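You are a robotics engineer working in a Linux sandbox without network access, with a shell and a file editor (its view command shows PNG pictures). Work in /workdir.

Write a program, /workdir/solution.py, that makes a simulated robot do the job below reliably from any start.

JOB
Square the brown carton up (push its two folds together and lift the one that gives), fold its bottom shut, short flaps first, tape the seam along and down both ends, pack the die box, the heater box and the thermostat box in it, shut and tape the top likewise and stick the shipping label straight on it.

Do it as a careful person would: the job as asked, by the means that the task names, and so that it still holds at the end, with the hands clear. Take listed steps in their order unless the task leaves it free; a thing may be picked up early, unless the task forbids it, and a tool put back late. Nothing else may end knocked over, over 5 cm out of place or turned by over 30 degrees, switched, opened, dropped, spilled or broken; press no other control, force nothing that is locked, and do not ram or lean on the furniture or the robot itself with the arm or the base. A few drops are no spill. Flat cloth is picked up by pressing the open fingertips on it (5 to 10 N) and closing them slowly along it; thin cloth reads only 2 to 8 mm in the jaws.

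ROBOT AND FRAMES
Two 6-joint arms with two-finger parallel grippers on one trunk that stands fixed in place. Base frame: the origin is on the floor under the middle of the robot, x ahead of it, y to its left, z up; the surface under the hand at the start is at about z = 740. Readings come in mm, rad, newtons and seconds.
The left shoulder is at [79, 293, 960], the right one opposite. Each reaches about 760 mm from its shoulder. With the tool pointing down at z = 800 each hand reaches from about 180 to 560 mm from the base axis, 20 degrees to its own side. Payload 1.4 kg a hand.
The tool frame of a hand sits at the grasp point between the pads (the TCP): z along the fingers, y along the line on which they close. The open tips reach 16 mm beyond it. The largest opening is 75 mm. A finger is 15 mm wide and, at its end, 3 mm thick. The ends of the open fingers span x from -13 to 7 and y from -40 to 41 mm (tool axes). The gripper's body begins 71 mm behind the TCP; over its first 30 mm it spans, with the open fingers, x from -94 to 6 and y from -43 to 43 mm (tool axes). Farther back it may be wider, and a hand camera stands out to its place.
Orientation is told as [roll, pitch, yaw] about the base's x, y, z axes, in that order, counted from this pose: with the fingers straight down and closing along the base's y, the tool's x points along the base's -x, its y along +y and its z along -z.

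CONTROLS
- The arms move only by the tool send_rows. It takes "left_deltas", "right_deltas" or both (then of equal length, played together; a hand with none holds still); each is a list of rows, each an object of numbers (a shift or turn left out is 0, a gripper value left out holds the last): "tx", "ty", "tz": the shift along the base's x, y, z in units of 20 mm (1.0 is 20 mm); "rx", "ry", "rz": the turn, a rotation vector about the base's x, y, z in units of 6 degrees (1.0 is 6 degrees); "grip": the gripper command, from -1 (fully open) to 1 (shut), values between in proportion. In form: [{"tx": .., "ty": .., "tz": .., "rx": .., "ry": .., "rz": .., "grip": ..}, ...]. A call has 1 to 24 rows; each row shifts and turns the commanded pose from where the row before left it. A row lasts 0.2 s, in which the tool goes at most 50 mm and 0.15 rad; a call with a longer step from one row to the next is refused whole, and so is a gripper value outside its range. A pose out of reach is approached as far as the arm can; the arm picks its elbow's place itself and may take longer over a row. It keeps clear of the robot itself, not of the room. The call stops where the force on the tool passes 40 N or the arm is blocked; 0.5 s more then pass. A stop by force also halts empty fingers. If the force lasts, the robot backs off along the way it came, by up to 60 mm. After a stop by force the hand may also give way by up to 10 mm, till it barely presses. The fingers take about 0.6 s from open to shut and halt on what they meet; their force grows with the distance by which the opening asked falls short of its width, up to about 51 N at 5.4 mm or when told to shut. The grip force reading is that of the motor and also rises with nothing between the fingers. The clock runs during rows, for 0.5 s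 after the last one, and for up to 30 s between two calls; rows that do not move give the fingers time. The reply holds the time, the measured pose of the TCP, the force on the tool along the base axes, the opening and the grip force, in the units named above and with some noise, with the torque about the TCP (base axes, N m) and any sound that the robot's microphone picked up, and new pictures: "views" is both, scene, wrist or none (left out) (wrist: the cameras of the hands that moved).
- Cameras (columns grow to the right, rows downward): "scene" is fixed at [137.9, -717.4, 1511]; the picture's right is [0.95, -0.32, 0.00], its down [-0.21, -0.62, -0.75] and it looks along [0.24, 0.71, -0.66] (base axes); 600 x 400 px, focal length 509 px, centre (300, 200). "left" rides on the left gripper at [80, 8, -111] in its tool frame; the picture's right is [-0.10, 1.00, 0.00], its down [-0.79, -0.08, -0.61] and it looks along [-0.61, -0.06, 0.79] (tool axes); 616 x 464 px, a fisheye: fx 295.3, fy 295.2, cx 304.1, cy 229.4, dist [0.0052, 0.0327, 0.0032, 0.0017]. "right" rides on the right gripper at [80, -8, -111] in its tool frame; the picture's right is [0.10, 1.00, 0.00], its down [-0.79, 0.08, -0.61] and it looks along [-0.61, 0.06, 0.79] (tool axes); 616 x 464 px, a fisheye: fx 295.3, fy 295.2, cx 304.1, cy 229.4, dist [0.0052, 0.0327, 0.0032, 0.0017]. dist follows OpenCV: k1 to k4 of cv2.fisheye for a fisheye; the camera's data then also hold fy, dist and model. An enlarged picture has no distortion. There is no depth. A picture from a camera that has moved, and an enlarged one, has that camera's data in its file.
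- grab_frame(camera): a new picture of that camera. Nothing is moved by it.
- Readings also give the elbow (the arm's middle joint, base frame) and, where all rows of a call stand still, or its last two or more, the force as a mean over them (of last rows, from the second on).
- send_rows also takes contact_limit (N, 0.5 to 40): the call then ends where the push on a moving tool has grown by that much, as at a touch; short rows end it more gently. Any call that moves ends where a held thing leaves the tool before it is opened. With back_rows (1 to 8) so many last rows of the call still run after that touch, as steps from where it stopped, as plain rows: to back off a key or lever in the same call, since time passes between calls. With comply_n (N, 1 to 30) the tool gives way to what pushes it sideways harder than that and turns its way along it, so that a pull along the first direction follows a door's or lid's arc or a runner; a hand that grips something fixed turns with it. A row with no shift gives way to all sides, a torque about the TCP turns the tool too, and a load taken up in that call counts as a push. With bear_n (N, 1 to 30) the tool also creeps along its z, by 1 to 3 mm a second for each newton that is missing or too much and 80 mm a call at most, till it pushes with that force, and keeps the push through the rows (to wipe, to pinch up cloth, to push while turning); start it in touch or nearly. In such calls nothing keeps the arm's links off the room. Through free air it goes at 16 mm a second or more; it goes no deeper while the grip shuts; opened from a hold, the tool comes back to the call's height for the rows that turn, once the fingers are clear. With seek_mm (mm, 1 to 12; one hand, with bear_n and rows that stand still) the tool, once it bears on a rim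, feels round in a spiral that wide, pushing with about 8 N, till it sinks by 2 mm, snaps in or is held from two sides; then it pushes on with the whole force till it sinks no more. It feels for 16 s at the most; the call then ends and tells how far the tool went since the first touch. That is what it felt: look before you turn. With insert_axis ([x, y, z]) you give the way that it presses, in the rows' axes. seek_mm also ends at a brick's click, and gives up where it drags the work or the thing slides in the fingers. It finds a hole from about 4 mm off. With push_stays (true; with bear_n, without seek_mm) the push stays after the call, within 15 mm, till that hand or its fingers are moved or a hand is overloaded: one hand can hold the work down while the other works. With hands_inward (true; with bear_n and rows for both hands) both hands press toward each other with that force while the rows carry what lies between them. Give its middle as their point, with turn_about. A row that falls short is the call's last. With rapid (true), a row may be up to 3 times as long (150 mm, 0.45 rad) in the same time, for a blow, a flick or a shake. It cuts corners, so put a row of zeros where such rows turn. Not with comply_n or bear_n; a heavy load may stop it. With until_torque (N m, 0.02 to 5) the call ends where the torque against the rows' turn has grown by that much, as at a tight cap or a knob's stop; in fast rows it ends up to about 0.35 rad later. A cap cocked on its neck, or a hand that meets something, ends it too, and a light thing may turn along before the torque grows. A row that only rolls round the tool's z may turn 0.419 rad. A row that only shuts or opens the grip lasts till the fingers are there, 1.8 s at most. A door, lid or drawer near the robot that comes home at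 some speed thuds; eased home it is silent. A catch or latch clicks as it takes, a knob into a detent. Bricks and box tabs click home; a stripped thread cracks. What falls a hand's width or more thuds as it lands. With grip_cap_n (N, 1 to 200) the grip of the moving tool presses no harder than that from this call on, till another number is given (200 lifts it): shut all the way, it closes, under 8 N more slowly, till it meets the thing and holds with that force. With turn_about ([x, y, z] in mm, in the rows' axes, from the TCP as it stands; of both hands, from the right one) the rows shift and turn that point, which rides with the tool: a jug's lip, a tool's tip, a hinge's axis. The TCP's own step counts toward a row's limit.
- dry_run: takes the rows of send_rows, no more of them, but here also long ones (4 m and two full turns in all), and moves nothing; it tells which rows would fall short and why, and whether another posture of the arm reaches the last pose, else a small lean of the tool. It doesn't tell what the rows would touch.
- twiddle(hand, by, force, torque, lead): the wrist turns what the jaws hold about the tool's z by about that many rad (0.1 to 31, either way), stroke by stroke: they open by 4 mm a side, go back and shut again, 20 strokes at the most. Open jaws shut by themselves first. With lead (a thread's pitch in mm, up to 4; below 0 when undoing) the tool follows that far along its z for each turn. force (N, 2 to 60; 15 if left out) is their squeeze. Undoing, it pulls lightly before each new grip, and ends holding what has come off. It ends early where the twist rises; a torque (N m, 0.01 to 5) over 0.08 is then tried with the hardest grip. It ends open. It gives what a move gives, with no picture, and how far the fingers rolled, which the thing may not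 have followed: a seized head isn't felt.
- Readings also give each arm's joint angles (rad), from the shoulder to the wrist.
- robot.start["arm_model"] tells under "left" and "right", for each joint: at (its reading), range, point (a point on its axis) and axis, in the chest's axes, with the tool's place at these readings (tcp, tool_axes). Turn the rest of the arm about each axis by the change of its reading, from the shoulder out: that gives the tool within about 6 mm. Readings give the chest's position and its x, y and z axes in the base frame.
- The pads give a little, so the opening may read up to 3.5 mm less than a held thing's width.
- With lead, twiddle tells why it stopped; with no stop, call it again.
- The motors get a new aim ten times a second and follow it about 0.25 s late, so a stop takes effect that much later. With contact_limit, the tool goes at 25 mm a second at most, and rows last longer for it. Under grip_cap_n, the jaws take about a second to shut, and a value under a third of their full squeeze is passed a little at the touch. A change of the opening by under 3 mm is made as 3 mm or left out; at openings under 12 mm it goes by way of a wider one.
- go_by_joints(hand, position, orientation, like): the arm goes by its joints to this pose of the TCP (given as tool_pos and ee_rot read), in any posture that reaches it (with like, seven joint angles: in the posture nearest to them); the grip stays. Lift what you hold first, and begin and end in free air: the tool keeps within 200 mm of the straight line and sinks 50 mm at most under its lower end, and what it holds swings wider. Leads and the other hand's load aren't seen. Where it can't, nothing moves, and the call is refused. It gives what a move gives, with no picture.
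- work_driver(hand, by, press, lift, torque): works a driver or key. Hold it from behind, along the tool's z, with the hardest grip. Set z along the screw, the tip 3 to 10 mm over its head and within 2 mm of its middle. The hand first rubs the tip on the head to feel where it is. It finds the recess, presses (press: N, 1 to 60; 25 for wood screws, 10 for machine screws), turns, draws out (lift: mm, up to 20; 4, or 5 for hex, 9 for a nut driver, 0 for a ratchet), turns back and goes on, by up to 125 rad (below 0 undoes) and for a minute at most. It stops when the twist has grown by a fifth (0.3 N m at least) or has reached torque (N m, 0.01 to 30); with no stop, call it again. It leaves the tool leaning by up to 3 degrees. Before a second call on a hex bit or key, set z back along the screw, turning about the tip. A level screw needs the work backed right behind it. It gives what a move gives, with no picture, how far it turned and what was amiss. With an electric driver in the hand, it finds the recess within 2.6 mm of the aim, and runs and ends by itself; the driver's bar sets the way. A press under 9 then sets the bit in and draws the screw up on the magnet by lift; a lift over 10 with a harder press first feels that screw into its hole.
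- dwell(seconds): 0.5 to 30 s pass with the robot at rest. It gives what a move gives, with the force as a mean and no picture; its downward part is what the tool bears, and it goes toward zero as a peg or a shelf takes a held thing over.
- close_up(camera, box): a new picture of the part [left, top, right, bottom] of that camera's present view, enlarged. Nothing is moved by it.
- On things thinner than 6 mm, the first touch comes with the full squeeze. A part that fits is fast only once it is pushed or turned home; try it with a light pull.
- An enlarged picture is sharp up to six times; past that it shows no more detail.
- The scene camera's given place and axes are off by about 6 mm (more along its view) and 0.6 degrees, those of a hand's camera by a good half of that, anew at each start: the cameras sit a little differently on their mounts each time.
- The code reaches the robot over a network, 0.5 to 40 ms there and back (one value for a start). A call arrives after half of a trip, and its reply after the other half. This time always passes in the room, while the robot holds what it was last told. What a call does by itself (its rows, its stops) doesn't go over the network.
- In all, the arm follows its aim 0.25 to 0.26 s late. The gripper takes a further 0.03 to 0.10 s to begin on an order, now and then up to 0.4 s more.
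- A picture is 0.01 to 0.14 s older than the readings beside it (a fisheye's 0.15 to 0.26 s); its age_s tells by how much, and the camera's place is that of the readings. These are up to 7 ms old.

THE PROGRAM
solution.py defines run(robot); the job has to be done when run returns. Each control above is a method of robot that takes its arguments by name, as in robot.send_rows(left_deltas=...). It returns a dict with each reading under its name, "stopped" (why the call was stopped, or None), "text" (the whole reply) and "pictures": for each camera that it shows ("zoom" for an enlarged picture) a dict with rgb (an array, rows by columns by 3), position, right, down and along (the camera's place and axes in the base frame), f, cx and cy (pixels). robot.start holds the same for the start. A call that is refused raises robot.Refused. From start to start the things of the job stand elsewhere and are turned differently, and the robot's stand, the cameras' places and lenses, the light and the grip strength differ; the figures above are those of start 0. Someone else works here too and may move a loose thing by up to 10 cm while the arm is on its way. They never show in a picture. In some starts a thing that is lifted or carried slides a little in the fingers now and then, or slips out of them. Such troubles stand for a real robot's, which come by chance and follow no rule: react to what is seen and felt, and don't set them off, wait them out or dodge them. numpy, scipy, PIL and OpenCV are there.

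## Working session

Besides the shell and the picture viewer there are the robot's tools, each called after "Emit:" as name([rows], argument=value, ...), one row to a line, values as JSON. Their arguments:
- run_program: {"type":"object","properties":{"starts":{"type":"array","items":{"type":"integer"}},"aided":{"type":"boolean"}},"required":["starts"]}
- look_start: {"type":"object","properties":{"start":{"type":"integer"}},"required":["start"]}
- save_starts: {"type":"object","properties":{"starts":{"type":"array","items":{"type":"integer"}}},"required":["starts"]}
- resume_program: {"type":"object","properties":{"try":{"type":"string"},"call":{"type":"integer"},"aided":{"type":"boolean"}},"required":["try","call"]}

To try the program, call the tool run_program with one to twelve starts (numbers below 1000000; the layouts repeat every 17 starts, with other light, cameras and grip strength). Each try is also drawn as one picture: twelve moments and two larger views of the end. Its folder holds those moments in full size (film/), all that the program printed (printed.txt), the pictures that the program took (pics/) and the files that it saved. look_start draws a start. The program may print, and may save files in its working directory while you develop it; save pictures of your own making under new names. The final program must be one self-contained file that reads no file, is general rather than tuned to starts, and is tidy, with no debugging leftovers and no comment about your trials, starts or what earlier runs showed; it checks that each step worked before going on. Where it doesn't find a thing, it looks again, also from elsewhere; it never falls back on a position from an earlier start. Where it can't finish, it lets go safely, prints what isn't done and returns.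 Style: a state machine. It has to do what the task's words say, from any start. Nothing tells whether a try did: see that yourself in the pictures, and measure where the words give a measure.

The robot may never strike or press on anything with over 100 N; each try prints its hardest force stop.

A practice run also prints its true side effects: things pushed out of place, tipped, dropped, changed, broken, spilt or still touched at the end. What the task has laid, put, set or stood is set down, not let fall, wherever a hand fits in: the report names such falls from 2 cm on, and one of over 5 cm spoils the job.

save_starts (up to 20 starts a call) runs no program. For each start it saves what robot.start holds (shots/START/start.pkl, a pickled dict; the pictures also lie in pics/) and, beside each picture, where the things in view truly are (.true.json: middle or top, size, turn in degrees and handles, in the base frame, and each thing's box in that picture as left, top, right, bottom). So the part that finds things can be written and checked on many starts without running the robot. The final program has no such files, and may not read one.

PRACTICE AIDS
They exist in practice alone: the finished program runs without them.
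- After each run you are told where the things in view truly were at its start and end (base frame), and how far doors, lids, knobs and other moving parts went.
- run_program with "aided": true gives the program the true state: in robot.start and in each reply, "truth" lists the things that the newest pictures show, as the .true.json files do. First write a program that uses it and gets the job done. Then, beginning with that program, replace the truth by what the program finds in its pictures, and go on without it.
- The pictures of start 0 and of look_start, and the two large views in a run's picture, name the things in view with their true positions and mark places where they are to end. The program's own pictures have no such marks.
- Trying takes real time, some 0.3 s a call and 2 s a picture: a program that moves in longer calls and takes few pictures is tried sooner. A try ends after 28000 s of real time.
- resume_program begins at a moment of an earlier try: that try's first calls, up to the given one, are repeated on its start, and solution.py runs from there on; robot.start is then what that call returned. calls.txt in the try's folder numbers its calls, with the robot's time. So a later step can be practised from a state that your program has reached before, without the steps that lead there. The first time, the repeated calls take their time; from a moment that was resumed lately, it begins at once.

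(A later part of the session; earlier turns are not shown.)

```bash
cd /workdir && wc -l src/*.py && cat mk.sh && cat src/h_job.py
```

```text
   114 src/a_geo.py
   291 src/b_arm.py
   207 src/c_things.py
   142 src/d_space.py
   114 src/dev.py
   260 src/e_see.py
   227 src/f_sight.py
   341 src/g_skill.py
   681 src/h_job.py
    12 src/survey.py
     2 src/z_run.py
  2391 total
#!/bin/bash
# ./mk.sh [dev|final] ; CK=glob STOP=state X=extra.py
cd /workdir
cat src/[a-y]_*.py > solution.py
if [ "$1" = final ]; then cat src/z_run.py >> solution.py; else
cat src/dev.py >> solution.py
[ -n "$X" ] && cat $X >> solution.py
[ -n "$PY" ] && echo "$PY" >> solution.py
[ -n "$STOP" ] && echo "STOP='$STOP'" >> solution.py
if [ -n "$CK" ]; then f=$(ls $CK); echo "RESUME = '$(base64 -w0 $f)'" >> solution.py; echo $f; fi
fi
python3 -m py_compile solution.py
# ---------------------------------------------------------------- the job

def tilted(degrees):
    """Tool axes with x along x and the fingers down, but pointing along x by so much."""
    return frame(V(sind(degrees), 0, -cosd(degrees)), x=EX)


def jaws(along, pitch, side, swivel):
    """Tool axes for pinching a sheet that runs along a level way but dips by pitch; the hand may swivel in the sheet's plane."""
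    return frame(cosd(pitch)*along - sind(pitch)*EZ, x=side*cross(EZ, along)) @ rot(EY, swivel)


def squaring_axes(x, h, slant):
    """Tool axes of shut fingers that slant along the flat carton. The left hand leans back from what lies beyond, as far as the trunk lets it."""
    pitch = (h == LEFT)*np.clip((x[0] - 185*cosd(x[2]) - 325)/2, 0, 18)
    return rz(x[2]) @ rot(EY, slant) @ rz(90) @ rot(EY, -pitch) @ DOWN


def box_grips(box, rolls=(0,), shifts=(0, -20, 20)):
    length, width, height = 2*box.form[0].half
    grips = []
    for turn in (0, 180) + (90, 270)*int(length < 70):
        across = length if turn % 180 else width
        for tilt, roll, shift, extra in grid((15, 0, -18, -35, -50), rolls, shifts if length > 70 else (0,), (24, 14)):
            grips.append(Grip(rz(turn) @ V(shift, 0, height - 4), rz(turn) @ rot(EX, roll) @ tilted(tilt), across, min(75, across + extra),
                              14, 0.3*abs(roll) + 0.05*abs(tilt) + 0.1*abs(shift) + 0.5*(24 - min(extra, 75 - across))))
    return grips


def packing_grips(name):
    _, length, width, height = BOXES[name]
    return [Grip(rz(turn) @ V(12*(length > 70), 0, height - 1), rz(turn) @ tilted(15), width, width + extra, 14, 0.5*(24 - extra))
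            for turn in (0, 180) for extra in (23, 14)]


HANDLE = V(-62, -19, 25)
TURNING_GRIPS = [Grip(HANDLE, rot(EY, -pitch) @ DOWN, 20, 52, 200, 0.1*pitch) for pitch in (5, 20, 35)]
TAPING_GRIP = Grip(HANDLE, tilted(33), 20, 52, 200)
ROLLER = V(141, -50, 29)
SHORT_FOLD = ((-2, 58, 0, 2), (20, 55, 20, 4), (41, 43, 45, 4), (52, 22, 70, 4), (53, 2, 90, 4), (52, -11, 90, 4))
LONG_FOLD = ((-4, 58, 0, 2), (8, 58, 15, 5), (20, 55, 25, 7), (32, 48, 35, 7), (41, 41, 45, 7), (47, 31, 53, 7), (52, 19, 64, 7),
             (53, 4, 90, 6), (53, 2, 90, 9))
PACKING = -137
HAND_RIM = np.vstack([grid(np.linspace(-94, 6, 6), (-43, 43), (-71,)), grid((-94, -44, 6), (-26, 26), (-58,)), grid((-33, 6), (-10, 10), (-22,))])
LANES = {'die box': (1, 42, 44, 16), 'heater box': (1, 40, -21, 2), 'thermostat box': (-1, 65, 3, 7)}


class Job(Hands):
    """The state machine. Each state looks, acts, checks what came of it and names the next state."""

    TRIES = 7
    REMEDIES = {'pack': 'find_box', 'ready_box': 'find_box'}
    STEPS = ('square the carton up', 'fold the bottom shut', 'tape the bottom', 'pack the boxes', 'shut the top', 'tape the top',
             'stick the label on straight')

    def __init__(self, rig):
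        super().__init__(rig)
        self.visits, self.troubled, self.gun_moved = collections.Counter(), False, False
        self.folded = self.taped = 0
        self.fold_height, self.label_hold, self.order, self.done = 6.8, (1, 0), list(LANES), set()

    def step(self, state):
        if self.troubled:
            self.recover()
        return getattr(self, state)()

    def run(self, state='survey'):
        while state != 'end':
            stage = state, self.carton.form.lower_shut, self.folded, self.taped, len(self.packed)
            self.tries = self.visits[stage] = self.visits[stage] + 1
            if self.tries > self.TRIES*(2 if state == 'square_up' else 1):
                state = {'return_gun': 'withdraw', 'withdraw': 'end'}.get(state, 'return_gun')
                continue
            try:
                state = self.step(state)
            except Trouble as why:
                print(f"{state.replace('_', ' ')}: {why}")
                state, self.troubled = why.remedy or self.REMEDIES.get(state, state), True
        left = [step for step in self.STEPS if step not in self.done] + ['put the tape gun back']*self.gun_moved
        print('Not done: ' + ', '.join(left) if left else 'The job is done.')

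    def recover(self):
        """Frees the hands, so that a state can begin anew."""
        self.back_off()
        for h, (name, _) in list(self.held.items()):
            self.put(h, self.things[name].x)
        self.troubled = False

    def survey(self):
        self.sight.survey()
        self.measure_table()
        return 'ready_gun'

    def measure_table(self):
        """The table reaches at least as far as what stands on it; the room's wall may be right beside that."""
        feet = np.vstack([self.things[name].corners() for name in (*BOXES, 'label feeder')] + [self.carton.place - 70*EX])
        self.feet, self.left_end = feet, max(340, feet[:, 1].max())
        self.space.room_parts.append(Block((500, self.left_end + 290, 1000), (2000, 400, 2000)))

    def front(self, y):
        """From where on there is table for certain."""
        return np.minimum(330, (self.feet[:, 0] + 0.12*np.abs(self.feet[:, 1] - np.asarray(y)[..., None])).min(-1))

    def best_grip(self, h, name, grips, *states):
        rate = np.min([self.rate_grips(h, name, grips, x) for x in states], 0)
        worth = np.minimum(rate, 15) - [grip.cost for grip in grips] - 100*(rate < 3)
        return grips[np.argmax(worth)], worth.max()

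    def gun_stand(self):
        """Where the gun lies so that the hand can take it from the front, out of the carton's way."""
        gun, roll, options = self.things['tape gun'], GUN[1].centre*FLAT, []
        start = on_table(self.gun_home) + rz(self.gun_home[2]) @ roll
        for dx, dy, yaw in grid((0, -30, 30, -60, -90), (0, -35, -70, 30), (45, 39, 58, 70, 82)):
            x = V(*(start + V(dx, dy, 0) - rz(yaw) @ roll)[:2], yaw)
            balls = gun.balls()
            room = (self.space.distance(on_table(x) + balls[:, :3] @ rz(yaw).T, ['tape gun']) - balls[:, 3]).min()
            reach = min(*(self.rate_grips(RIGHT, 'tape gun', [TAPING_GRIP], x + off)[0] for off in (V(12, -12, 4), V(-12, 12, -4))),
                        self.best_grip(RIGHT, 'tape gun', TURNING_GRIPS, gun.x, x)[1] + 8)
            cost = 0.03*(abs(dx) + abs(dy)) + 0.1*max(0, start[1] + dy + 470) + 0.2*max(0, self.front(x[1]) + 40 - start[0] - dx)
            options.append((min(room, 25) + min(reach, 18) - cost, x))
        return max(options, key=lambda option: option[0])[1]

    def move_gun(self, x):
        gun = self.things['tape gun']
        self.take(RIGHT, 'tape gun', self.best_grip(RIGHT, 'tape gun', TURNING_GRIPS, gun.x, x)[0])
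        grip, self.gun_moved = self.held[RIGHT][1], True
        self.rig.move(right=[grip.goal(gun.x + s*(x - gun.x), up=25) for s in (0.5, 1)], speed=100, turn=30)
        self.put(RIGHT, x)

    def ready_gun(self):
        self.sight.locate('tape gun')
        if not self.gun_moved:
            self.gun_home = self.things['tape gun'].x.copy()
        self.move_gun(self.gun_stand())
        return 'make_room'

    def squaring_room(self, x):
        """Points that the carton and the hands pass while it is squared up."""
        wall = [(-170 - d, v, d + 5) for d in range(0, 101, 20) for v in np.linspace(-121, 121, 9)]
        hands = [u*toward(x[2]) + (HAND_RIM - back*EZ) @ squaring_axes(x, h, slant).T
                 for h, u, slant, back in ((LEFT, -185, -28, 16), (LEFT, -190, -41, 16), (LEFT, -190, -41, 55), (RIGHT, 186, 25, 16))]
        return np.vstack([on_table(x) + np.vstack([wall @ rz(x[2]).T, *hands]), self.sweep([x], [0])])

    def working_room(self, place):
        """Points that the standing carton passes as it is turned."""
        return on_table(place) + np.array([r*toward(a) + z*EZ for r in (50, 100, 135) for a in range(0, 360, 12) for z in (20, 75)])

    def choose_places(self):
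        """Where the carton is squared up, and where it then stands."""
        fixed, yaw = ['carton', *BOXES], self.carton.x[2]
        front = float(self.front(-120))

        def worth(points, enough=20):
            near = np.minimum(self.space.distance(points, ['carton']), 15)
            return 2*min(self.space.distance(points, fixed).min(), enough) + 0.3*np.mean(np.sort(near)[:10]).clip(-20)
        self.bench = max(grid((370, 385, 400, 415), range(-170, -99, 15)),
                         key=lambda p: worth(self.working_room(p)) - 0.1*abs(p[1] + 125) - 0.15*abs(p[0] - max(385, front + 90)))
        base = self.rig.arm[LEFT].base
        self.packing_place = max(((base + r*toward(a))[:2] for r, a in grid((490, 505, 518), np.arange(-55.5, -46, 1.5))),
                                 key=lambda p: worth(self.working_room(p)) - 0.15*abs(p[0] - max(370, front + 70)) - 0.02*norm(p - base[:2]))
        self.flat_place = max(grid(range(325, 441, 15), range(-260, -39, 15), yaw + wrap(V(-90, -98, -82) - yaw)),
                              key=lambda x: worth(self.squaring_room(x), 28) - 0.4*abs(wrap(x[2] + 90))
                              - 0.04*abs(x[1] + 130) - 0.1*abs(x[0] - 385) - 0.3*max(0, front + 60 - x[0])
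                              - 2*max(0, 325 + 185*abs(cosd(x[2])) - x[0]))
        states, sides, _ = self.way_for_carton(self.flat_place, BOXES)
        self.keep_free = np.vstack([self.sweep(states, sides), self.squaring_room(self.flat_place), self.packing_room()])

    def packing_room(self):
        return np.vstack([self.working_room(self.bench), self.working_room(self.packing_place)])

    def rate_packing(self, name, xs, **changes):
        """How well a box in these states can be taken when its turn has come, and the carton stands ready."""
        places, R = np.column_stack([xs[:, :2], np.full(len(xs), TABLE)]), turns(xs[:, 2])
        gone = dict.fromkeys(self.order[:self.order.index(name) + 1])
        with self.space.supposing(changes | gone | {'carton': bulk(V(*self.packing_place, PACKING), (216, 156, 176))}):
            return np.max([np.min([self.space.rate(LEFT, places + R @ (grip.at - back*grip.R[:, 2]), R @ grip.R, TCP, gap=grip.opening)
                                   for back in (0, 35, 70)], 0) for grip in packing_grips(name)], 0)

    def spots_for(self, name, keep_free, needed):
        """Free places for a box, the handiest first; it can be taken from there for packing at least as well as needed."""
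        xs = grid(range(220, 541, 20), np.arange(60, self.left_end, 20), range(0, 180, 15))
        R, part = turns(xs[:, 2]), box_forms(name)[0][0]
        places = np.column_stack([xs[:, :2], np.full(len(xs), TABLE)])
        rim = places[:, None] + (part.centre + grid(np.linspace(-1, 1, 6), (-1, 0, 1), (0,))*part.half) @ np.swapaxes(R, 1, 2)
        room = self.space.distance(rim, [name]).min(1)
        keep = (room > 16) & (rim[..., 1].max(1) < self.left_end) & (rim[..., 0].min(1) > self.front(xs[:, 1]) - 10)
        xs, R, places, room = xs[keep], R[keep], places[keep], room[keep]
        aside, reach = part.distance((keep_free - places[:, None]) @ R).min(1), self.rate_packing(name, xs)
        worth = (np.clip(reach, -5, 15) + 0.4*np.minimum(room, 50) + np.minimum(aside, 22)
                 - 0.02*np.linalg.norm(places - self.things[name].place, axis=1))
        return [xs[k] for k in np.argsort(-worth) if reach[k] > needed and aside[k] > 8]

    def move_box(self, name, keep_free, needed):
        """Sets a box down at a better place, and flat if it lies on its side; tells whether the hand could get it to one."""
        box, options = self.things[name], []
        _, width, height = 2*box.form[0].half
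        grips = [grip for grip in box_grips(box) if width > height or grip.width == width]
        rates = self.rate_grips(LEFT, name, grips, box.x)
        if rates.max() < 3:
            return self.drag_box(name)

        def tipped(grip, side):
            """The grip in which a box on its side stands on an edge, and falls flat when it is let go."""
            turn = rot(EX, 58*side)
            return grip.moved(side*(turn @ V(0, width/2, 0) + height/2*EY), turn) if width < height else grip
        ways = [(grip, side, rate) for grip, rate in zip(grips, rates) if rate > 3 for side in (1, -1)[:1 + int(width < height)]]
        earlier = self.order[len(self.packed):self.order.index(name)]
        ends, flat = [tipped(grip, side) for grip, side, _ in ways], box_forms(name)[0]
        for spot in self.spots_for(name, keep_free, needed)[:120]:
            found = [(min(rate, end, 15) - grip.cost, grip, side, x) for x in (spot, spot - V(0, 0, 180))
                     for (grip, side, rate), end in zip(ways, self.rate_grips(LEFT, name, ends, x)) if end > 3]
            if found and len(options) < 12:
                worth, *how = max(found, key=lambda option: option[0])
                there = {name: bulk(spot, 2*flat[0].half)}
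                spared = sum(min(5, self.rate_packing(other, self.things[other].x[None], **there)[0]) for other in earlier)
                options.append((worth + spared - 0.3*len(options), *how))
            elif found:
                break
        if options:
            _, grip, side, x = max(options, key=lambda option: option[0])
            self.take(LEFT, name, grip)
            self.held[LEFT], box.form = (name, tipped(self.held[LEFT][1], side)), flat
            self.put(LEFT, x)
        return bool(options)

    def drag_box(self, name):
        """Slides a box that the hand can only take askew to where it gets at it better; tells whether it could."""
        box = self.things[name]
        grip, worth = self.best_grip(LEFT, name, box_grips(box, range(-30, 31, 10), range(-44, 45, 22)), box.x)
        balls, square, options = box.balls(), box_grips(box), []
        for shift in grid(range(-75, 76, 25), range(-75, 76, 25), (0,)):
            way = box.place + balls[:, :3] @ box.axes.T + np.linspace(0, 1, 5)[:, None, None]*shift
            room, (x, y, _) = (self.space.distance(way, [name]) - balls[:, 3]).min(1), way[-1].T
            on_top = (shift[0] > 0 or x.min() > self.front(y).max()) and (shift[1] <= 0 or y.max() < self.left_end)
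            if on_top and room.min() >= min(room[0], 5) and self.rate_grips(LEFT, name, [grip], box.x + shift)[0] > 3:
                options.append((self.best_grip(LEFT, name, square, box.x + shift)[1] + 0.1*min(room[-1], 40) - 0.02*norm(shift), box.x + shift))
< truncated lines 262-444 >
....add('shut the top' if self.carton.form.lower_shut else 'fold the bottom shut')
        return 'tape_end'

    def tape_end(self):
        """Tapes up the far end and along the seam till past its middle; the left hand holds the flaps down at first."""
        rig, carton = self.rig, self.carton
        yaw = -45 - 180*self.taped
        self.shift_carton(V(*self.bench, yaw))
        self.sight.locate('tape gun')
        if self.rate_grips(RIGHT, 'tape gun', [TAPING_GRIP], self.things['tape gun'].x)[0] < 1:
            self.move_gun(self.gun_stand())
            return 'tape_end'
        self.take(RIGHT, 'tape gun', TAPING_GRIP)

        def roller(far, up, push=None, aside=0):
            along, grip = -toward(carton.x[2] + 180*self.taped), self.held[RIGHT][1]
            ahead, back = -cosd(15)*EZ - sind(15)*along, sind(15)*EZ - cosd(15)*along
            return Goal(carton.top + far*along + up*EZ + aside*cross(along, EZ), np.column_stack([ahead, back, cross(ahead, back)]) @ grip.R,
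                        push=None if push is None else push[0]*along - push[1]*EZ, point=grip.R.T @ (ROLLER - grip.at))

        def holder(up, push=None):
            along = -toward(carton.x[2] + 180*self.taped)
            return Goal(carton.top + 55*along + up*EZ, frame(-sind(35)*along - cosd(35)*EZ, y=cross(along, EZ)), 70,
                        None if push is None else -push[0]*along - push[1]*EZ)
        self.space.approach(left=holder(75), right=roller(-150, 55))
        self.sight.recheck('carton', LEFT, 'scene', tolerance=25)
        self.check_grip(RIGHT, TAPE, LEFT)
        along, point = -toward(carton.x[2] + 180*self.taped), roller(0, 0).point
        rig.move(left=holder(50), right=roller(-140, -65), settle=2, speed=100)
        for steps in ((30, 1), (18, 4)), ((9, 6), (2, 8)):
            rig.move(left=[holder(up, (0, force)) for up, force in steps], speed=50)
            rig.steer(LEFT, [EZ])
        top = 2 - self.press(LEFT, -EZ, 13)
        expect(abs(top) < 14, "the long flaps don't go down")
        carton.forms, rig.heard = [carton.form, carton.form._replace(flaps=Form.SHUT)], ''
        rig.move(right=roller(-118, -65, (1, 0)), speed=40)
        wall = -118 + self.press(RIGHT, along, 5, point)
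        expect(abs(wall + 116) < 16, "the roller doesn't meet the carton's end")
        for up in (-45, -22, -3):
            rig.move(left=holder(top, (3, 13)), right=roller(wall, up, (5, -1)), speed=30)
            rig.steer(RIGHT, [along], point, 0.3)
            expect(up < -22 or 'rip' in rig.heard, "the tape doesn't take")
        aside = -4
        rig.move(left=holder(top, (0, 13)), right=[roller(wall, 6, (3, -1)), roller(wall, 18, (0, 0)), roller(wall + 26, 20, None, aside)],
                 speed=40, settle=4)
        rig.move(right=[roller(wall + 27, up, (0.1*force, force), aside) for up, force in ((12, 1), (10, 9))], speed=30)
        for far in (-76, -62, -44, -22, 3, 30):
            rig.move(right=roller(far, 10, (1, 8), aside), speed=35)
            expect(norm(rig.lag(RIGHT, point)) < 32, "the roller doesn't run along the seam")
            aside -= 0.7*(aside + rig.lag(RIGHT, point) @ cross(along, EZ))
            if far == -62:
                rig.move(left=[holder(12, (0, 0)), Goal(holder(25).at + 70*along), Goal(holder(60).at + 130*along)], speed=120)
        rig.move(right=[roller(30, 12, (0, 0), aside), roller(25, 40), roller(-40, 110)], speed=100)
        self.put(RIGHT, self.things['tape gun'].x)
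        return 'check_tape'

    def check_tape(self):
        carton = self.carton
        self.stand_aside(*HANDS)
        view, out = self.sight.locate('carton'), toward(carton.x[2] + 180*self.taped)
        seam = [carton.top + far*out + side*cross(EZ, out) for far in range(-5, 101, 5) for side in (-12, 12)]
        expect(self.sight.shows(view, 'orange', np.array(seam)) > 0.9, "the tape isn't on the seam", 'tape_end')
        self.taped += 1
        carton.form, carton.forms = carton.forms[1], []
        if self.taped < 2:
            return 'tape_end'
        self.done.add('tape the top' if carton.form.lower_shut else 'tape the bottom')
        return 'peel_label' if carton.form.lower_shut else 'tip_over'

    def tip_over(self):
        """Lays the carton on its side, with the taped bottom away from the robot."""
        carton = self.carton
        self.sight.locate('carton')
        if not carton.form.lower_shut:
            self.turn_carton(-90)
            self.roll_carton(45, 116, self.bench, Form(True, True, Form.OPEN), Form(False, True, Form.OPEN))
            self.sight.locate('carton')
            expect(carton.form.lower_shut, "the carton doesn't lie down")
        carton.forms = []
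        return 'stand_up'

    def lane(self, name):
        """Where a box goes in the carton, as a function of the way along, aside and up, and of the hand's lean: its origin and axes."""
        along = toward(wrap(self.carton.x[2] - 45, 180) + 45)
        outward, along = cross(along, EZ), LANES[name][0]*along
        return lambda a, w, up, lean: (self.carton.place + a*along + w*outward + (8 + up)*EZ, rot(cross(outward, EZ), lean) @ rz(heading(along)))

    def find_box(self):
        """Looks for the next box, and at first or after a mishap also for what lies round it."""
        if len(self.packed) == len(self.order):
            self.done.add('pack the boxes')
            return 'fold_short_flap'
        carton, (name, *others) = self.carton, self.order[len(self.packed):]
        box = self.things[name]
        self.sight.locate('carton')
        for other in ['label feeder', *others]*(self.tries > 1 or not self.packed):
            self.sight.seek(other, [LEFT])
        if not self.sight.seek(name, [LEFT]) or (np.abs((box.place - carton.place) @ carton.axes)[:2] < carton.reach()).all():
            expect(box.forms and self.tries > 2, f"can't find the {name}")
            print(f'The {name} slipped out on its way and lies nowhere on the table: it is taken to be in the carton.')
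            self.packed.append(name)
            del self.space.things[name]
            return 'find_box'
        _, width, height = box.form[0].half
        return 'pack' if width > height and self.rate_packing(name, box.x[None])[0] > 3 else 'ready_box'

    def ready_box(self):
        """Lays the next box so that it can be taken for packing; if need be the carton makes way for that, or another box goes first."""
        name = self.order[len(self.packed)]
        if not self.move_box(name, self.packing_room(), 5):
            self.turn_carton(-90, self.bench - V(0, 45))
            if not self.move_box(name, self.packing_room(), 5):
                self.order.append(self.order.pop(len(self.packed)))
        return 'find_box'

    def pack(self):
        """Packs the next box: the long ones side by side at one end, the small one at the other."""
        rig, name = self.rig, self.order[len(self.packed)]
        box = self.things[name]
        self.turn_carton(PACKING, self.packing_place)
        self.stand_aside(RIGHT)
        grip, worth = self.best_grip(LEFT, name, packing_grips(name), box.x)
        expect(worth > -50 or self.rate_grips(LEFT, name, [grip], box.x)[0] > -3, f'no way to take the {name}', 'ready_box')
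        self.take(LEFT, name, grip)
        _, a, w, lean = LANES[name]

        def goal(*where, **how):
            origin, axes = self.lane(name)(*where)
            axes = axes @ rz(180*(grip.R[0, 0] < 0))
            return Goal(origin + axes @ grip.at, axes @ grip.R, point=TCP, **how)
        grip, near = self.held[LEFT][1], a - 15
        high = next((k for k in range(10, 40, 5) if self.space.rate(LEFT, goal(near, 0, 182, k).at, goal(near, 0, 182, k).R, TCP) > 10), 40)
        way = [(near, 0, 182, high), (near, 0.3*w, 70, max(lean, 6)), (a, w, 50, lean)]
        self.space.approach(left=goal(*way[0]))
        self.sight.recheck('carton', LEFT, 'scene', tolerance=25)
        self.feel_grip(LEFT)
        rig.move(left=goal(*way[0]), settle=3)
        rig.move(left=[goal(*where) for where in way[1:]], speed=100, settle=3)
        short = self.lower(LEFT, [goal(a, w, up, lean, push=TOUCH) for up in (33, 22, 13)])
        expect(short < (12 if self.tries < 4 else 40), f"the {name} doesn't go down")
        self.packed.append(name)
        self.let_go(LEFT, grip.width + 7)
        rig.move(left=[goal(*where) for where in way[::-1]], speed=120)
        return 'find_box'

    def pinch(self, pitch, back, up=0, **how):
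        """The jaws at the label's free end on the feeder."""
        feeder = self.things['label feeder']
        along = feeder.axes[:, 1]
        return Goal(feeder.place - (47 + back)*along + (75 + up)*EZ, jaws(along, pitch, *self.label_hold), **how)

    def label_place(self):
        """The middle of the label on the carton, beside the seam as on the leaflet, and the way along it."""
        along = toward(wrap(self.carton.x[2] + 75, 180) - 75)
        return self.carton.top + 27*cross(along, EZ), along

    def laying(self, slope, back=0, up=0, off=0, **how):
        """The jaws while the label's far end lies on the carton, and the rest of it slopes up to them."""
        middle, along = self.label_place()
        return Goal(middle + off + (57 - back)*along - 101*(cosd(slope)*along - sind(slope)*EZ) + up*EZ, jaws(along, 32, *self.label_hold), **how)

    def plan_label(self):
        """Chooses how the jaws hold the label; returns their pitch at the feeder, and the carton's heading."""
        def rate(goal, *ways):
            at, R = map(np.array, zip(*((goal(*way).at, goal(*way).R) for way in ways)))
            return min(15, self.space.rate(LEFT, at, R, gap=26, touching=['carton', 'label feeder']).min())
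        carton, before, options = self.carton, self.carton.x.copy(), []
        for self.label_hold in map(tuple, grid((1, -1), range(-36, 37, 12))):
            taken, pitch = max((rate(self.pinch, (pitch, 0), (pitch, 40), (pitch, 0, 130)) - 0.3*abs(pitch - 30), pitch) for pitch in range(20, 49, 4))
            for yaw in (-90, -78, -66, -54):
                carton.x[:3] = *self.bench, yaw
                laid = rate(self.laying, (46, 0, 35), (8,), (8, 110, 70))
                options.append((min(taken, laid) + 0.2*(taken + laid) - 0.2*abs(self.label_hold[1]) - 0.02*abs(yaw + 90), self.label_hold, pitch, yaw))
        carton.x, (_, self.label_hold, pitch, yaw) = before, max(options)
        return pitch, yaw

    def peel_label(self):
        """Turns the carton so that the label can be laid on it, and peels the label off by its free end."""
        rig = self.rig
        rig.arm[LEFT].held = np.zeros((0, 4))
        self.sight.locate('label feeder')
        pitch, yaw = self.plan_label()
        self.turn_carton(yaw)
        self.stand_aside(RIGHT)
        self.space.approach(left=self.pinch(pitch, 40, gap=26))
        self.sight.recheck('label feeder', LEFT, 'scene')
        rig.move(left=self.pinch(pitch, 28), settle=2)
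        rig.move(left=self.pinch(pitch, 0), speed=50, settle=2)
        rig.move(left=Goal(gap=0, push=TOUCH), hold=4, cap=200)
        rig.move(left=[self.pinch(pitch, 0, up) for up in (75, 130)], speed=50)
        sheet = np.array([(x, y, z) for x in (-24, 24) for z in (30, 65, 95) for y in (-0.3*z, 0, 0.3*z)])
        rig.arm[LEFT].held = np.column_stack([TIP + sheet @ rot(EY, self.label_hold[1]), np.full(len(sheet), 16)])
        return 'lay_label'

    def lay_label(self):
        """Lays the label on from its far end; the right hand pins it while the left one comes off the glue, and presses it on."""
        rig = self.rig
        self.sight.locate('carton')
        self.space.approach(left=self.laying(46, 0, 35))
        self.sight.recheck('carton', 'scene', LEFT, tolerance=25)
        rig.move(left=self.laying(46, 0, 20), settle=2)
        off = self.check_peel()
        middle, along = self.label_place()
        axes = rz(heading(-along)) @ self.lean(RIGHT, (24, 32), [(middle + far*along + up*EZ, heading(-along)) for far in (36, -38) for up in (0, 60)])

        def dab(far):
            rig.move(right=Goal(middle + far*along + 20*EZ, axes, 0))
            rig.move(right=[Goal(middle + far*along, push=-force*EZ) for force in (1, 8)], speed=40, hold=2)
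        rig.arm[LEFT].held = np.zeros((0, 4))
        try:
            rig.move(left=[self.laying(slope, off=off) for slope in (44, 35, 25, 15, 10)], speed=40)
            self.space.approach(right=Goal(middle + 36*along + 60*EZ, axes, 0))
            dab(36)
        finally:
            rig.move(left=Goal(gap=22, push=TOUCH), hold=3)
        rig.move(left=[self.laying(8, back, off=off, push=TOUCH) for back in (4, 50)], speed=25)
        rig.move(left=self.laying(8, 110, 70), speed=100)
        for far in (36, 0, -40):
            if far < 36:
                dab(far)
            rig.move(right=Goal(middle + far*along + 20*EZ), speed=80)
        return 'check_label'

    def check_peel(self):
        """Looks whether the label hangs from the jaws; returns by how much they must go aside for it to come to its place."""
        _, along = self.label_place()
        across, down = cross(along, EZ), cosd(45)*along - sind(45)*EZ
        middle = self.rig.where(LEFT) + 47*down
        seen = self.sight.check_hold(LEFT, LABEL, middle, np.column_stack([across, down, cross(across, down)]), (6, 2, 5, 8, 4, 1.5), 'scene')
        if seen is not None:
            return (middle - seen[0]) @ across*across
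        feeder = self.things['label feeder']
        spots = feeder.place + grid((-30, -25, 25, 30), range(-10, 50, 10), (75,)) @ feeder.axes.T
        expect(self.sight.shows(self.sight.take('scene', spots), 'white', spots) < 0.4, "the label hasn't come off", 'peel_label')
        return 0*across

    def check_label(self):
        self.stand_aside(*HANDS)
        view = self.sight.locate('carton')
        middle, along = self.label_place()
        label = Thing([part.placed((middle[2] - TABLE)*EZ, rz(-90)) for part in LABEL])
        label.x = V(*middle[:2], heading(along))
        seen = self.sight.measure(view, label)
        expect(seen is not None, "the label doesn't lie flat on the carton", 'lay_label')
        if abs(seen[2] - label.x[2]) < 6:
            self.done.add('stick the label on straight')
        return 'return_gun'

    def return_gun(self):
        gun = self.things['tape gun']
        if self.gun_moved:
            self.sight.locate('tape gun')
            if norm(gun.x[:2] - self.gun_home[:2]) > 15 or abs(wrap(gun.x[2] - self.gun_home[2])) > 8:
                self.move_gun(V(*self.gun_home[:2], gun.x[2] + wrap(self.gun_home[2] - gun.x[2])))
                return 'return_gun'
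        self.gun_moved = False
        return 'withdraw'

    def withdraw(self):
        """Takes the hands clear of everything."""
        self.stand_aside(*HANDS)
        self.rig.move(**{h: Goal(gap=75) for h in HANDS}, hold=3, cap=200)
        return 'end'
```

```bash
cd /workdir && cat src/g_skill.py
```

```text
# ---------------------------------------------------------------- the hands' skills

class Grip:
    """How a thing is held: the TCP and the tool's axes in the thing's own axes, the width between the jaws, and its drawbacks."""

    def __init__(self, at, R, width, opening, squeeze, cost=0.0):
        self.at, self.R, self.width, self.opening, self.squeeze, self.cost = at, R, width, opening, squeeze, cost

    def goal(self, x, up=0.0, back=0.0, **how):
        R = rz(x[2]) @ self.R
        return Goal(on_table(x) + rz(x[2]) @ self.at + up*EZ - back*R[:, 2], R, point=TCP, **how)

    def moved(self, shift, turn=np.eye(3)):
        return Grip(shift + turn @ self.at, turn @ self.R, self.width, self.opening, self.squeeze, self.cost)


class Hands:
    """What the hands can do."""
    SIDES = {LEFT: 0, RIGHT: 180}
    CLAMP_RANGE = -138, -42

    def __init__(self, rig):
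        self.rig, self.space = rig, Space(rig)
        self.sight = Sight(rig, self.space)
        self.things, self.carton = self.sight.things, self.sight.things['carton']
        self.held, self.packed, self.tries = {}, [], 1

    def stand_aside(self, *hands):
        self.space.make_way(self.sight.wide.eye, self.carton.corners(), hands, 270)

    def lean(self, h, slants, spots, later=(), twists=(0, -25, 25)):
        """Axes in which shut fingers best reach these spots (a place and the heading of the push), as for a push along x.

        At the later spots the carton has come along."""
        options = grid(slants, range(-30, 55, 10), twists, (1, -1))
        R = np.array([frame(V(tand(slant), side*tand(pitch), -1), y=-side*EX) @ rz(twist) for slant, pitch, twist, side in options])
        rate = np.min([self.space.rate(h, at, rz(a) @ R, gap=0, tips=False, **{how: ['carton']})
                       for how, places in (('touching', spots), ('without', later)) for at, a in places], 0)
        best = np.argmax(np.minimum(rate, 22) - np.abs(options[:, :3] - V(slants[0], 10, 0)) @ V(0.15, 0.05, 0.08))
        expect(rate[best] > -5*self.tries, f'no room for the {h} hand')
        return R[best]

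    def press(self, h, normal, force, point=TIP):
        """Presses on a face that is about where the hand is meant to be; returns how much farther on it is."""
        start = self.rig.wanted(h, point)[0]
        for _ in range(4):
            self.rig.move(**{h: Goal(push=force*normal, point=point)})
            at = self.rig.wanted(h, point)[0]
            beyond = (self.rig.where(h, point) - at) @ normal
            self.rig.move(**{h: Goal(at + beyond*normal, push=force*normal, point=point)}, speed=60)
            if abs(beyond) < 3:
                break
        return (self.rig.where(h, point) - start) @ normal

    def clamp(self, strides, half, hover, squeeze, planted=None):
        """Takes the carton between the shut fingers of both hands and carries it along paths of middles and headings.

        The flat one is first pushed up to a planted hand, so that the tips on the table get under its thin edge. Before each
        of these strides the hold is checked, and the arms make up for their lag."""
        rig, path = self.rig, sum(strides, [])
        (first, a), (last, b) = path[0], path[-1]
        stops = [(first, a), (first + hover*EZ, a), *path[1:], (last + hover*EZ, b)]
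        R, offset, wide = {}, dict.fromkeys(HANDS, np.zeros(3)), 11 if planted else 20

        def facing(h, c):
            return self.SIDES[h] - 90 + 0.6*(c + 90)
        for h, side in self.SIDES.items():
            spots = [(middle - (half + wide - 4)*toward(c + side), facing(h, c)) for middle, c in stops]
            R[h] = self.lean(h, (12, 20, 4) if planted else (32, 40, 48, 22), spots[:2], spots[2:])

        def goals(middle, c, out, force=None, lift=0, down=0):
            return {h: Goal(middle + offset[h] - (half + out)*toward(c + side), rz(facing(h, c)) @ R[h], 0,
                            None if force is None else force*toward(c + side) + (lift - down*(h == planted))*EZ)
                    for h, side in self.SIDES.items()}

        def go(*steps, **how):
            rig.move(**{h: [goals(*step)[h] for step in steps] for h in HANDS}, **how)

        def check(c):
            span = (rig.where(RIGHT) - rig.where(LEFT)) @ toward(c)
            expect(-25 < span - 2*half < 15, "the carton isn't between the fingers")
        self.space.approach(**goals(first + hover*EZ, a, wide + 6))
        self.sight.recheck('carton', *HANDS)
        go((first + 25*bool(planted)*EZ, a, wide), settle=3)
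        if planted:
            go((first - 6*EZ, a, wide, 0), speed=60)
            offset = {h: (rig.where(h) - first + 0.25*rig.force(h))*EZ + 1.5*(1 - 2*(h == planted))*EZ for h in HANDS}
            back = toward(a + self.SIDES[planted])
            go((first, a, wide, 0, 0, 6), (first - (wide + 4)*back, a, -4, 0, 0, 6), speed=30)
            go((first - wide*back, a, 0, squeeze, 0, 6), speed=30)
        else:
            go((first, a, wide, 0), (first, a, -4, 0), (first, a, 0, squeeze/2), speed=40)
        c = a
        for stride in strides:
            check(c)
            for h in HANDS:
                rig.steer(h, [toward(c), EZ][:1 + bool(planted)])
            steps = [(*stop, 0, squeeze, 0.7*len(self.packed)) for stop in stride]
            go(*steps, *[(last, b, 0, 0)]*(stride is strides[-1]), speed=70, turn=20)
            c = stride[-1][1]
        go((last + 3*EZ, b, wide, 0), speed=60)
        go((last + hover*EZ, b, wide + 6))

    def quarter_turns(self, yaw, turn):
        """Splits a turn of the carton into clampings: for each the side that is taken (0 to 3) and the share of the turn done."""
        steps, done = [], 0.0
        while not steps or abs(turn - done) > 2:
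            headings = wrap(yaw + done + 90*np.arange(4) + 90) - 90
            gains = np.clip(headings + turn - done, *self.CLAMP_RANGE) - headings
            usable = (headings >= self.CLAMP_RANGE[0] - 8) & (headings <= self.CLAMP_RANGE[1] + 8)
            side = int(np.argmin(np.abs(turn - done - gains) + 1000*~usable + 3*(np.arange(4) % 2)))
            done += gains[side]
            steps.append((side, min(1.0, done/turn) if abs(turn) > 2 else 1.0))
        return steps[:-1] + [(steps[-1][0], 1.0)]

    def sweep(self, states, sides):
        """Points that the carton covers in these states, with room for the fingers on these sides."""
        a, b = self.carton.reach()
        sheet = grid(np.linspace(-a, a, int(a/15)), np.linspace(-b, b, int(b/15)), [15] if self.carton.flat else [25, 75])
        fingers = grid((-1, 1), (-15, 0, 15), (45,)) if self.carton.flat else np.zeros((0, 3))
        return np.vstack([on_table(x) + np.vstack([sheet, fingers*V((a, b)[side % 2] + 35, 1, 1) @ rz(90*side).T]) @ rz(x[2]).T
                          for x, side in zip(states, sides)])

    def way_for_carton(self, target, loose=()):
        """The clearest way to a place and heading: its states, the side that is clamped at each, and the least room on it."""
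        start = self.carton.x[:3]
        steps = self.quarter_turns(start[2], target[2] - start[2])
        shares = np.concatenate([np.linspace(a, b, 6) for a, (_, b) in zip([0] + [share for _, share in steps], steps)])
        sides = np.repeat([side for side, _ in steps], 6)
        ways = []
        for bulge in grid((0, -25, 25, -50), (0, -25, 25, -50, 50), (0,)):
            states = start + shares[:, None]*(target - start) + np.sin(math.pi*shares)[:, None]*bulge
            room = np.array([self.space.distance(self.sweep([x], [side]), ['carton', *loose]).min() for x, side in zip(states, sides)])
            ways.append((np.minimum(room, 20).mean() + min(room[1:].min(), 15) - 0.04*norm(bulge), states, room[1:].min()))
            if ways[-1][0] >= 35:
                break
        _, states, room = max(ways, key=lambda way: way[0])
        return states, sides, room

    def shift_carton(self, target, slack=V(15, 15, 5)):
        """Slides the carton to a place and heading; where it has stayed behind the soft arms, they then aim farther."""
        carton, last = self.carton, False
        for attempt in range(7):
            self.sight.locate('carton')
            miss = target - carton.x[:3]
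            if (np.abs(miss) < slack*max(1, attempt/3)).all():
                return
            states, sides, _ = self.way_for_carton(target + last*0.7*np.clip(miss, -12, 12))
            last = len(sides) == 6
            height = TABLE if carton.flat else carton.middle()[2] + 18
            path = [(V(x, y, height), wrap(yaw + 90*sides[0])) for x, y, yaw in states[:6]]
            lifted = [(middle + (11 if carton.flat else 4)*EZ, a) for middle, a in path]
            how = (70, 5 if sides[0] % 2 else 8, RIGHT if sides[0] == 2 else LEFT) if carton.flat else (90, 6)
            strides = [path[:1] + lifted, lifted[-1:], [lifted[-1], path[-1]]] if self.packed else [[path[0], *lifted, path[-1]]]
            self.clamp(strides, carton.reach()[sides[0] % 2] + carton.flat, *how)
            carton.x[:3] = states[5]
        raise Trouble("the carton doesn't go where it should")

    def turn_carton(self, degrees, place=None):
        """Slides the standing carton to its place, with either end toward this heading."""
        yaw = self.carton.x[2]
        self.shift_carton(V(*(self.bench if place is None else place), yaw + wrap(degrees - yaw, 180)))

    def roll_carton(self, before, height, place, form, *others):
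        """Rolls the carton a quarter turn away from the robot, into another form, and sets it down at a place.

        It is lifted by a point on its ends, so far before its middle and at this height, and swings round by its own weight.
        While both ends are open it would shear if it hung free, so then an edge stays on the table."""
        carton = self.carton
        carton.x[2] = a = wrap(carton.x[2] + 90, 180) - 90
        ahead, lying = toward(a + 90), carton.form.lying
        at = carton.place - before*ahead + height*EZ + lying*(height - 72)/tand(carton.x[3])*toward(a)
        beyond = before + (74 if not lying else 52 if carton.form.lower_shut else 121)
        clear, short, early = (18, 10, 0) if form.lower_shut else (8, 24, 25)
        end = on_table(place) + (height - early - (74 if lying else 121))*ahead + (beyond - 1)*EZ
        top = end*FLAT + (TABLE + math.hypot(beyond, height) + clear)*EZ - short*ahead
        path = [(at + s*(top - at), a) for s in np.linspace(0, 1, 4)] + [(top + s*(end - top) + lift*EZ, a) for s, lift in ((0.5, 0), (1, 0), (1, -1))]
        carton.forms = [carton.form, form, *others]
        try:
            self.clamp([path[:4], path[4:]], 104, 100, 5)
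            carton.x[:2], carton.form = place, form
        finally:
            carton.x[3], carton.doubt[3] = 90 if form.lower_shut else carton.x[3], 3 if form.lower_shut else 12
            self.lose_sight((carton.x[:2] + place)/2, (220, 300, 176))

    def lose_sight(self, place, size):
        """Till the carton is seen again, the arms keep out of all the room that it may take up."""
        self.space.things['carton'] = bulk(V(*place[:2], self.carton.x[2]), size)

    def fold(self, flap, path, rest, remedy=None):
        """One hand pushes a flap in about its crease, while the other keeps the carton from sliding; it springs back to rest.

        The path gives the fingertips' way inward and upward from the crease, and the slope and strength of their push.
        Too weak a push would slide down the flap and too strong a one over its edge, so it is suited to the flap on the way."""
        rig, carton = self.rig, self.carton
        crease, inward = carton.crease(flap)
        h, a = (LEFT if inward[1] < 0 else RIGHT), heading(inward)
        across = (carton.LONG, carton.SHORT)[flap > 1] + carton.CARD

        def spot(d, z):
            return crease + d*inward + z*EZ
        before, carton.form = carton.form, carton.form.folded(120, flap)
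        try:
            pusher = rz(a) @ self.lean(h, (22, 30, 14), [(spot(*step[:2]), a) for step in [(-25, 90), *path]])
        finally:
            carton.form = before
        backstop = rz(a + 180) @ self.lean(OTHER[h], (25, 33, 17), [(spot(across + d, z), a + 180) for d, z in ((25, 90), (4, -16))])

        def go(*steps, **how):
            rig.move(**{h: [Goal(spot(d, z), pusher, 0, push) for (d, z, push), _ in steps],
                        OTHER[h]: [Goal(spot(across + d, z), backstop, 0, push) for _, (d, z, push) in steps]}, **how)

        def push(step, more=0):
            d, z, slope, force = step + V(0, 0, 0, more)
            return (d, z, force*(cosd(slope)*inward - sind(slope)*EZ)), (4, -16, -0.7*force*cosd(slope)*inward)

        def behind(step):
            """How far the fingertips are short of their way inward, measured from the other hand."""
            return step[0] + (rig.where(OTHER[h]) - rig.where(h)) @ inward - across - 6
        self.space.approach(**{h: Goal(spot(-25, 90), pusher, 0), OTHER[h]: Goal(spot(across + 25, 90), backstop, 0)})
        self.sight.recheck('carton', *HANDS)
        crease = carton.crease(flap)[0]
        go(((-22, 57, None), (20, -16, None)), settle=3)
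        carton.forms = [before.folded(angle, flap) for angle in (0, rest)]
        go(((-12, 57, TOUCH), (4, -16, TOUCH)), *map(push, path[:3]), speed=60)
        more = 0
        for done, step in zip(path[2:-3], path[3:-2]):
            more += 0.1*np.clip(behind(done), -15, 15)
            go(push(step, more), speed=60)
        expect(behind(path[-3]) < 27, "the flap doesn't give", remedy)
        go(*map(push, path[-2:]), speed=60, hold=10*(flap > 1))
        expect(norm(rig.lag(h)) < 20 and abs(behind(path[-1])) < 17, "the flap doesn't go down", remedy)
        go(((50, 22, TOUCH), (10, -16, TOUCH)), ((35, 55, TOUCH), (25, -10, TOUCH)), speed=80)
        go(((25, 90, None), (25, 90, None)))
        carton.form, carton.forms = carton.forms[1], []

    def rate_grips(self, h, name, grips, x):
        """How well a thing in this state can be taken with each grip."""
        at, R = (np.array([getattr(grip, part) for grip in grips]) for part in ('at', 'R'))
        at, R, gaps = on_table(x) + at @ rz(x[2]).T, rz(x[2]) @ R, np.array([grip.opening for grip in grips])
        rate = np.zeros(len(grips))
        for gap in set(gaps):
            k = gaps == gap
            rate[k] = np.min([self.space.rate(h, at[k] - back*R[k, :, 2], R[k], TCP, gap=gap, without=[name]) for back in (0, 35, 70)], 0)
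        return rate

    def grasp(self, h, name, grip):
        rig, arm, thing = self.rig, self.rig.arm[h], self.things[name]
        self.space.approach(**{h: grip.goal(thing.x, back=70, gap=grip.opening)})
        self.sight.recheck(name, h)
        rig.move(**{h: grip.goal(thing.x, back=30)}, settle=2)
        rig.move(**{h: grip.goal(thing.x, push=TOUCH)}, speed=80)
        if norm(rig.lag(h, TCP)) > 7:
            rig.steer(h, [], TCP)
            rig.move(**{h: grip.goal(thing.x, push=TOUCH)})
        expect(norm(rig.lag(h, TCP)) < 9, f"the hand doesn't get down to the {name}")
        rig.move(**{h: Goal(gap=0, push=TOUCH)}, hold=7, cap=grip.squeeze)
        if not -6 < rig.gap(h) - grip.width < 4 + 20*abs(grip.R[2, 1]):
            rig.move(**{h: Goal(gap=grip.opening, push=TOUCH)}, hold=3, cap=200)
            raise Trouble(f"the {name} isn't in the fingers")
        off = grip.R.T @ (thing.axes.T @ (rig.where(h, TCP) - thing.place) - grip.at)
        grip = grip.moved(grip.R @ (off*V(1, 0, 1)))
        balls = thing.balls()
        arm.held = np.column_stack([(balls[:, :3] - grip.at) @ grip.R, balls[:, 3]])
        arm.load = thing.weight, arm.held[:, :3].mean(0)
        self.held[h] = name, grip
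        del self.space.things[name]

    def take(self, h, name, grip):
        self.grasp(h, name, grip)
        self.rig.move(**{h: self.held[h][1].goal(self.things[name].x, up=25)}, speed=100)

    def feel_grip(self, h):
        name, grip = self.held[h]
        expect(self.rig.gap(h) > grip.width - 8, f'the {name} has slipped out of the fingers')
        return name, grip

    def check_grip(self, h, form, *cameras):
        """Looks how a held thing sits in the fingers by now."""
        name, grip = self.feel_grip(h)
        tcp, R = self.rig.pose(h)
        axes = R @ grip.R.T
        seen = self.sight.check_hold(h, form, tcp - axes @ grip.at, axes, (5, 1.5, 5, 0.7, 5, 0.7), *cameras)
        if seen is not None:
            origin, axes = seen
            self.held[h] = name, Grip(axes.T @ (tcp - origin), axes.T @ R, grip.width, grip.opening, grip.squeeze)

    def lower(self, h, goals):
        """Takes what a hand holds down through these goals, till it bears on something; returns how far above the last it is."""
        rig = self.rig
        free = rig.force(h)[2]
        for k, goal in enumerate(goals + goals[-1:]*3):
            if k >= len(goals):
                if rig.lag(h, TCP)[2] < 4:
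                    break
                rig.steer(h, [EX, EY], TCP, 0.8)
            rig.move(**{h: goal}, speed=50)
            if rig.force(h)[2] - free > 9 and rig.lag(h, TCP)[2] > 3:
                break
        self.feel_grip(h)
        return (rig.where(h, TCP) - goals[-1].at)[2]

    def let_go(self, h, gap):
        name, _ = self.held.pop(h)
        arm = self.rig.arm[h]
        arm.held, arm.load = np.zeros((0, 4)), None
        self.rig.move(**{h: Goal(gap=gap, push=TOUCH)}, hold=3, cap=200)
        return name

    def put(self, h, x):
        """Sets what a hand holds down on the table."""
        grip = self.held[h][1]
        self.space.approach(**{h: grip.goal(x, up=28)})
        self.rig.move(**{h: grip.goal(x, up=20)}, settle=3)
        self.lower(h, [grip.goal(x, up=up, push=TOUCH) for up in (8, -2)])
        self.leave(h, x)

    def leave(self, h, x):
        name, grip = self.held[h]
        self.things[name].x, self.space.things[name] = x, self.things[name]
        self.let_go(h, grip.opening)
        self.rig.move(**{h: grip.goal(x, back=70)})

    def back_off(self):
        """Takes both hands off whatever they touch; what they have lost is noted as lying about."""
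        for h, (name, grip) in list(self.held.items()):
            if self.rig.gap(h) < grip.width - 8:
                self.space.things[self.let_go(h, grip.opening)] = self.things[name]
                self.things[name].forms = fallen_forms(name)
        goals = {}
        for h in HANDS:
            at, R = self.rig.where(h), self.rig.wanted(h)[1]
            away = unit((at - self.carton.place)*FLAT)
            ways = np.array([at + far*unit(way) for far in (100, 70, 35, 10) for way in (-R[:, 2], EZ - R[:, 2], EZ, EZ + away)])
            q, margin = self.rig.arm[h].solve(ways - R @ TIP, np.array([R]*len(ways)))
            worth = np.minimum(np.minimum(margin, self.space.room({h: q})), 15) - 0.7*np.arange(len(ways))
            goals[h] = [Goal(at, push=TOUCH), Goal(ways[np.argmax(worth)])]
        self.rig.move(**goals, speed=100)
        self.rig.realign()
```

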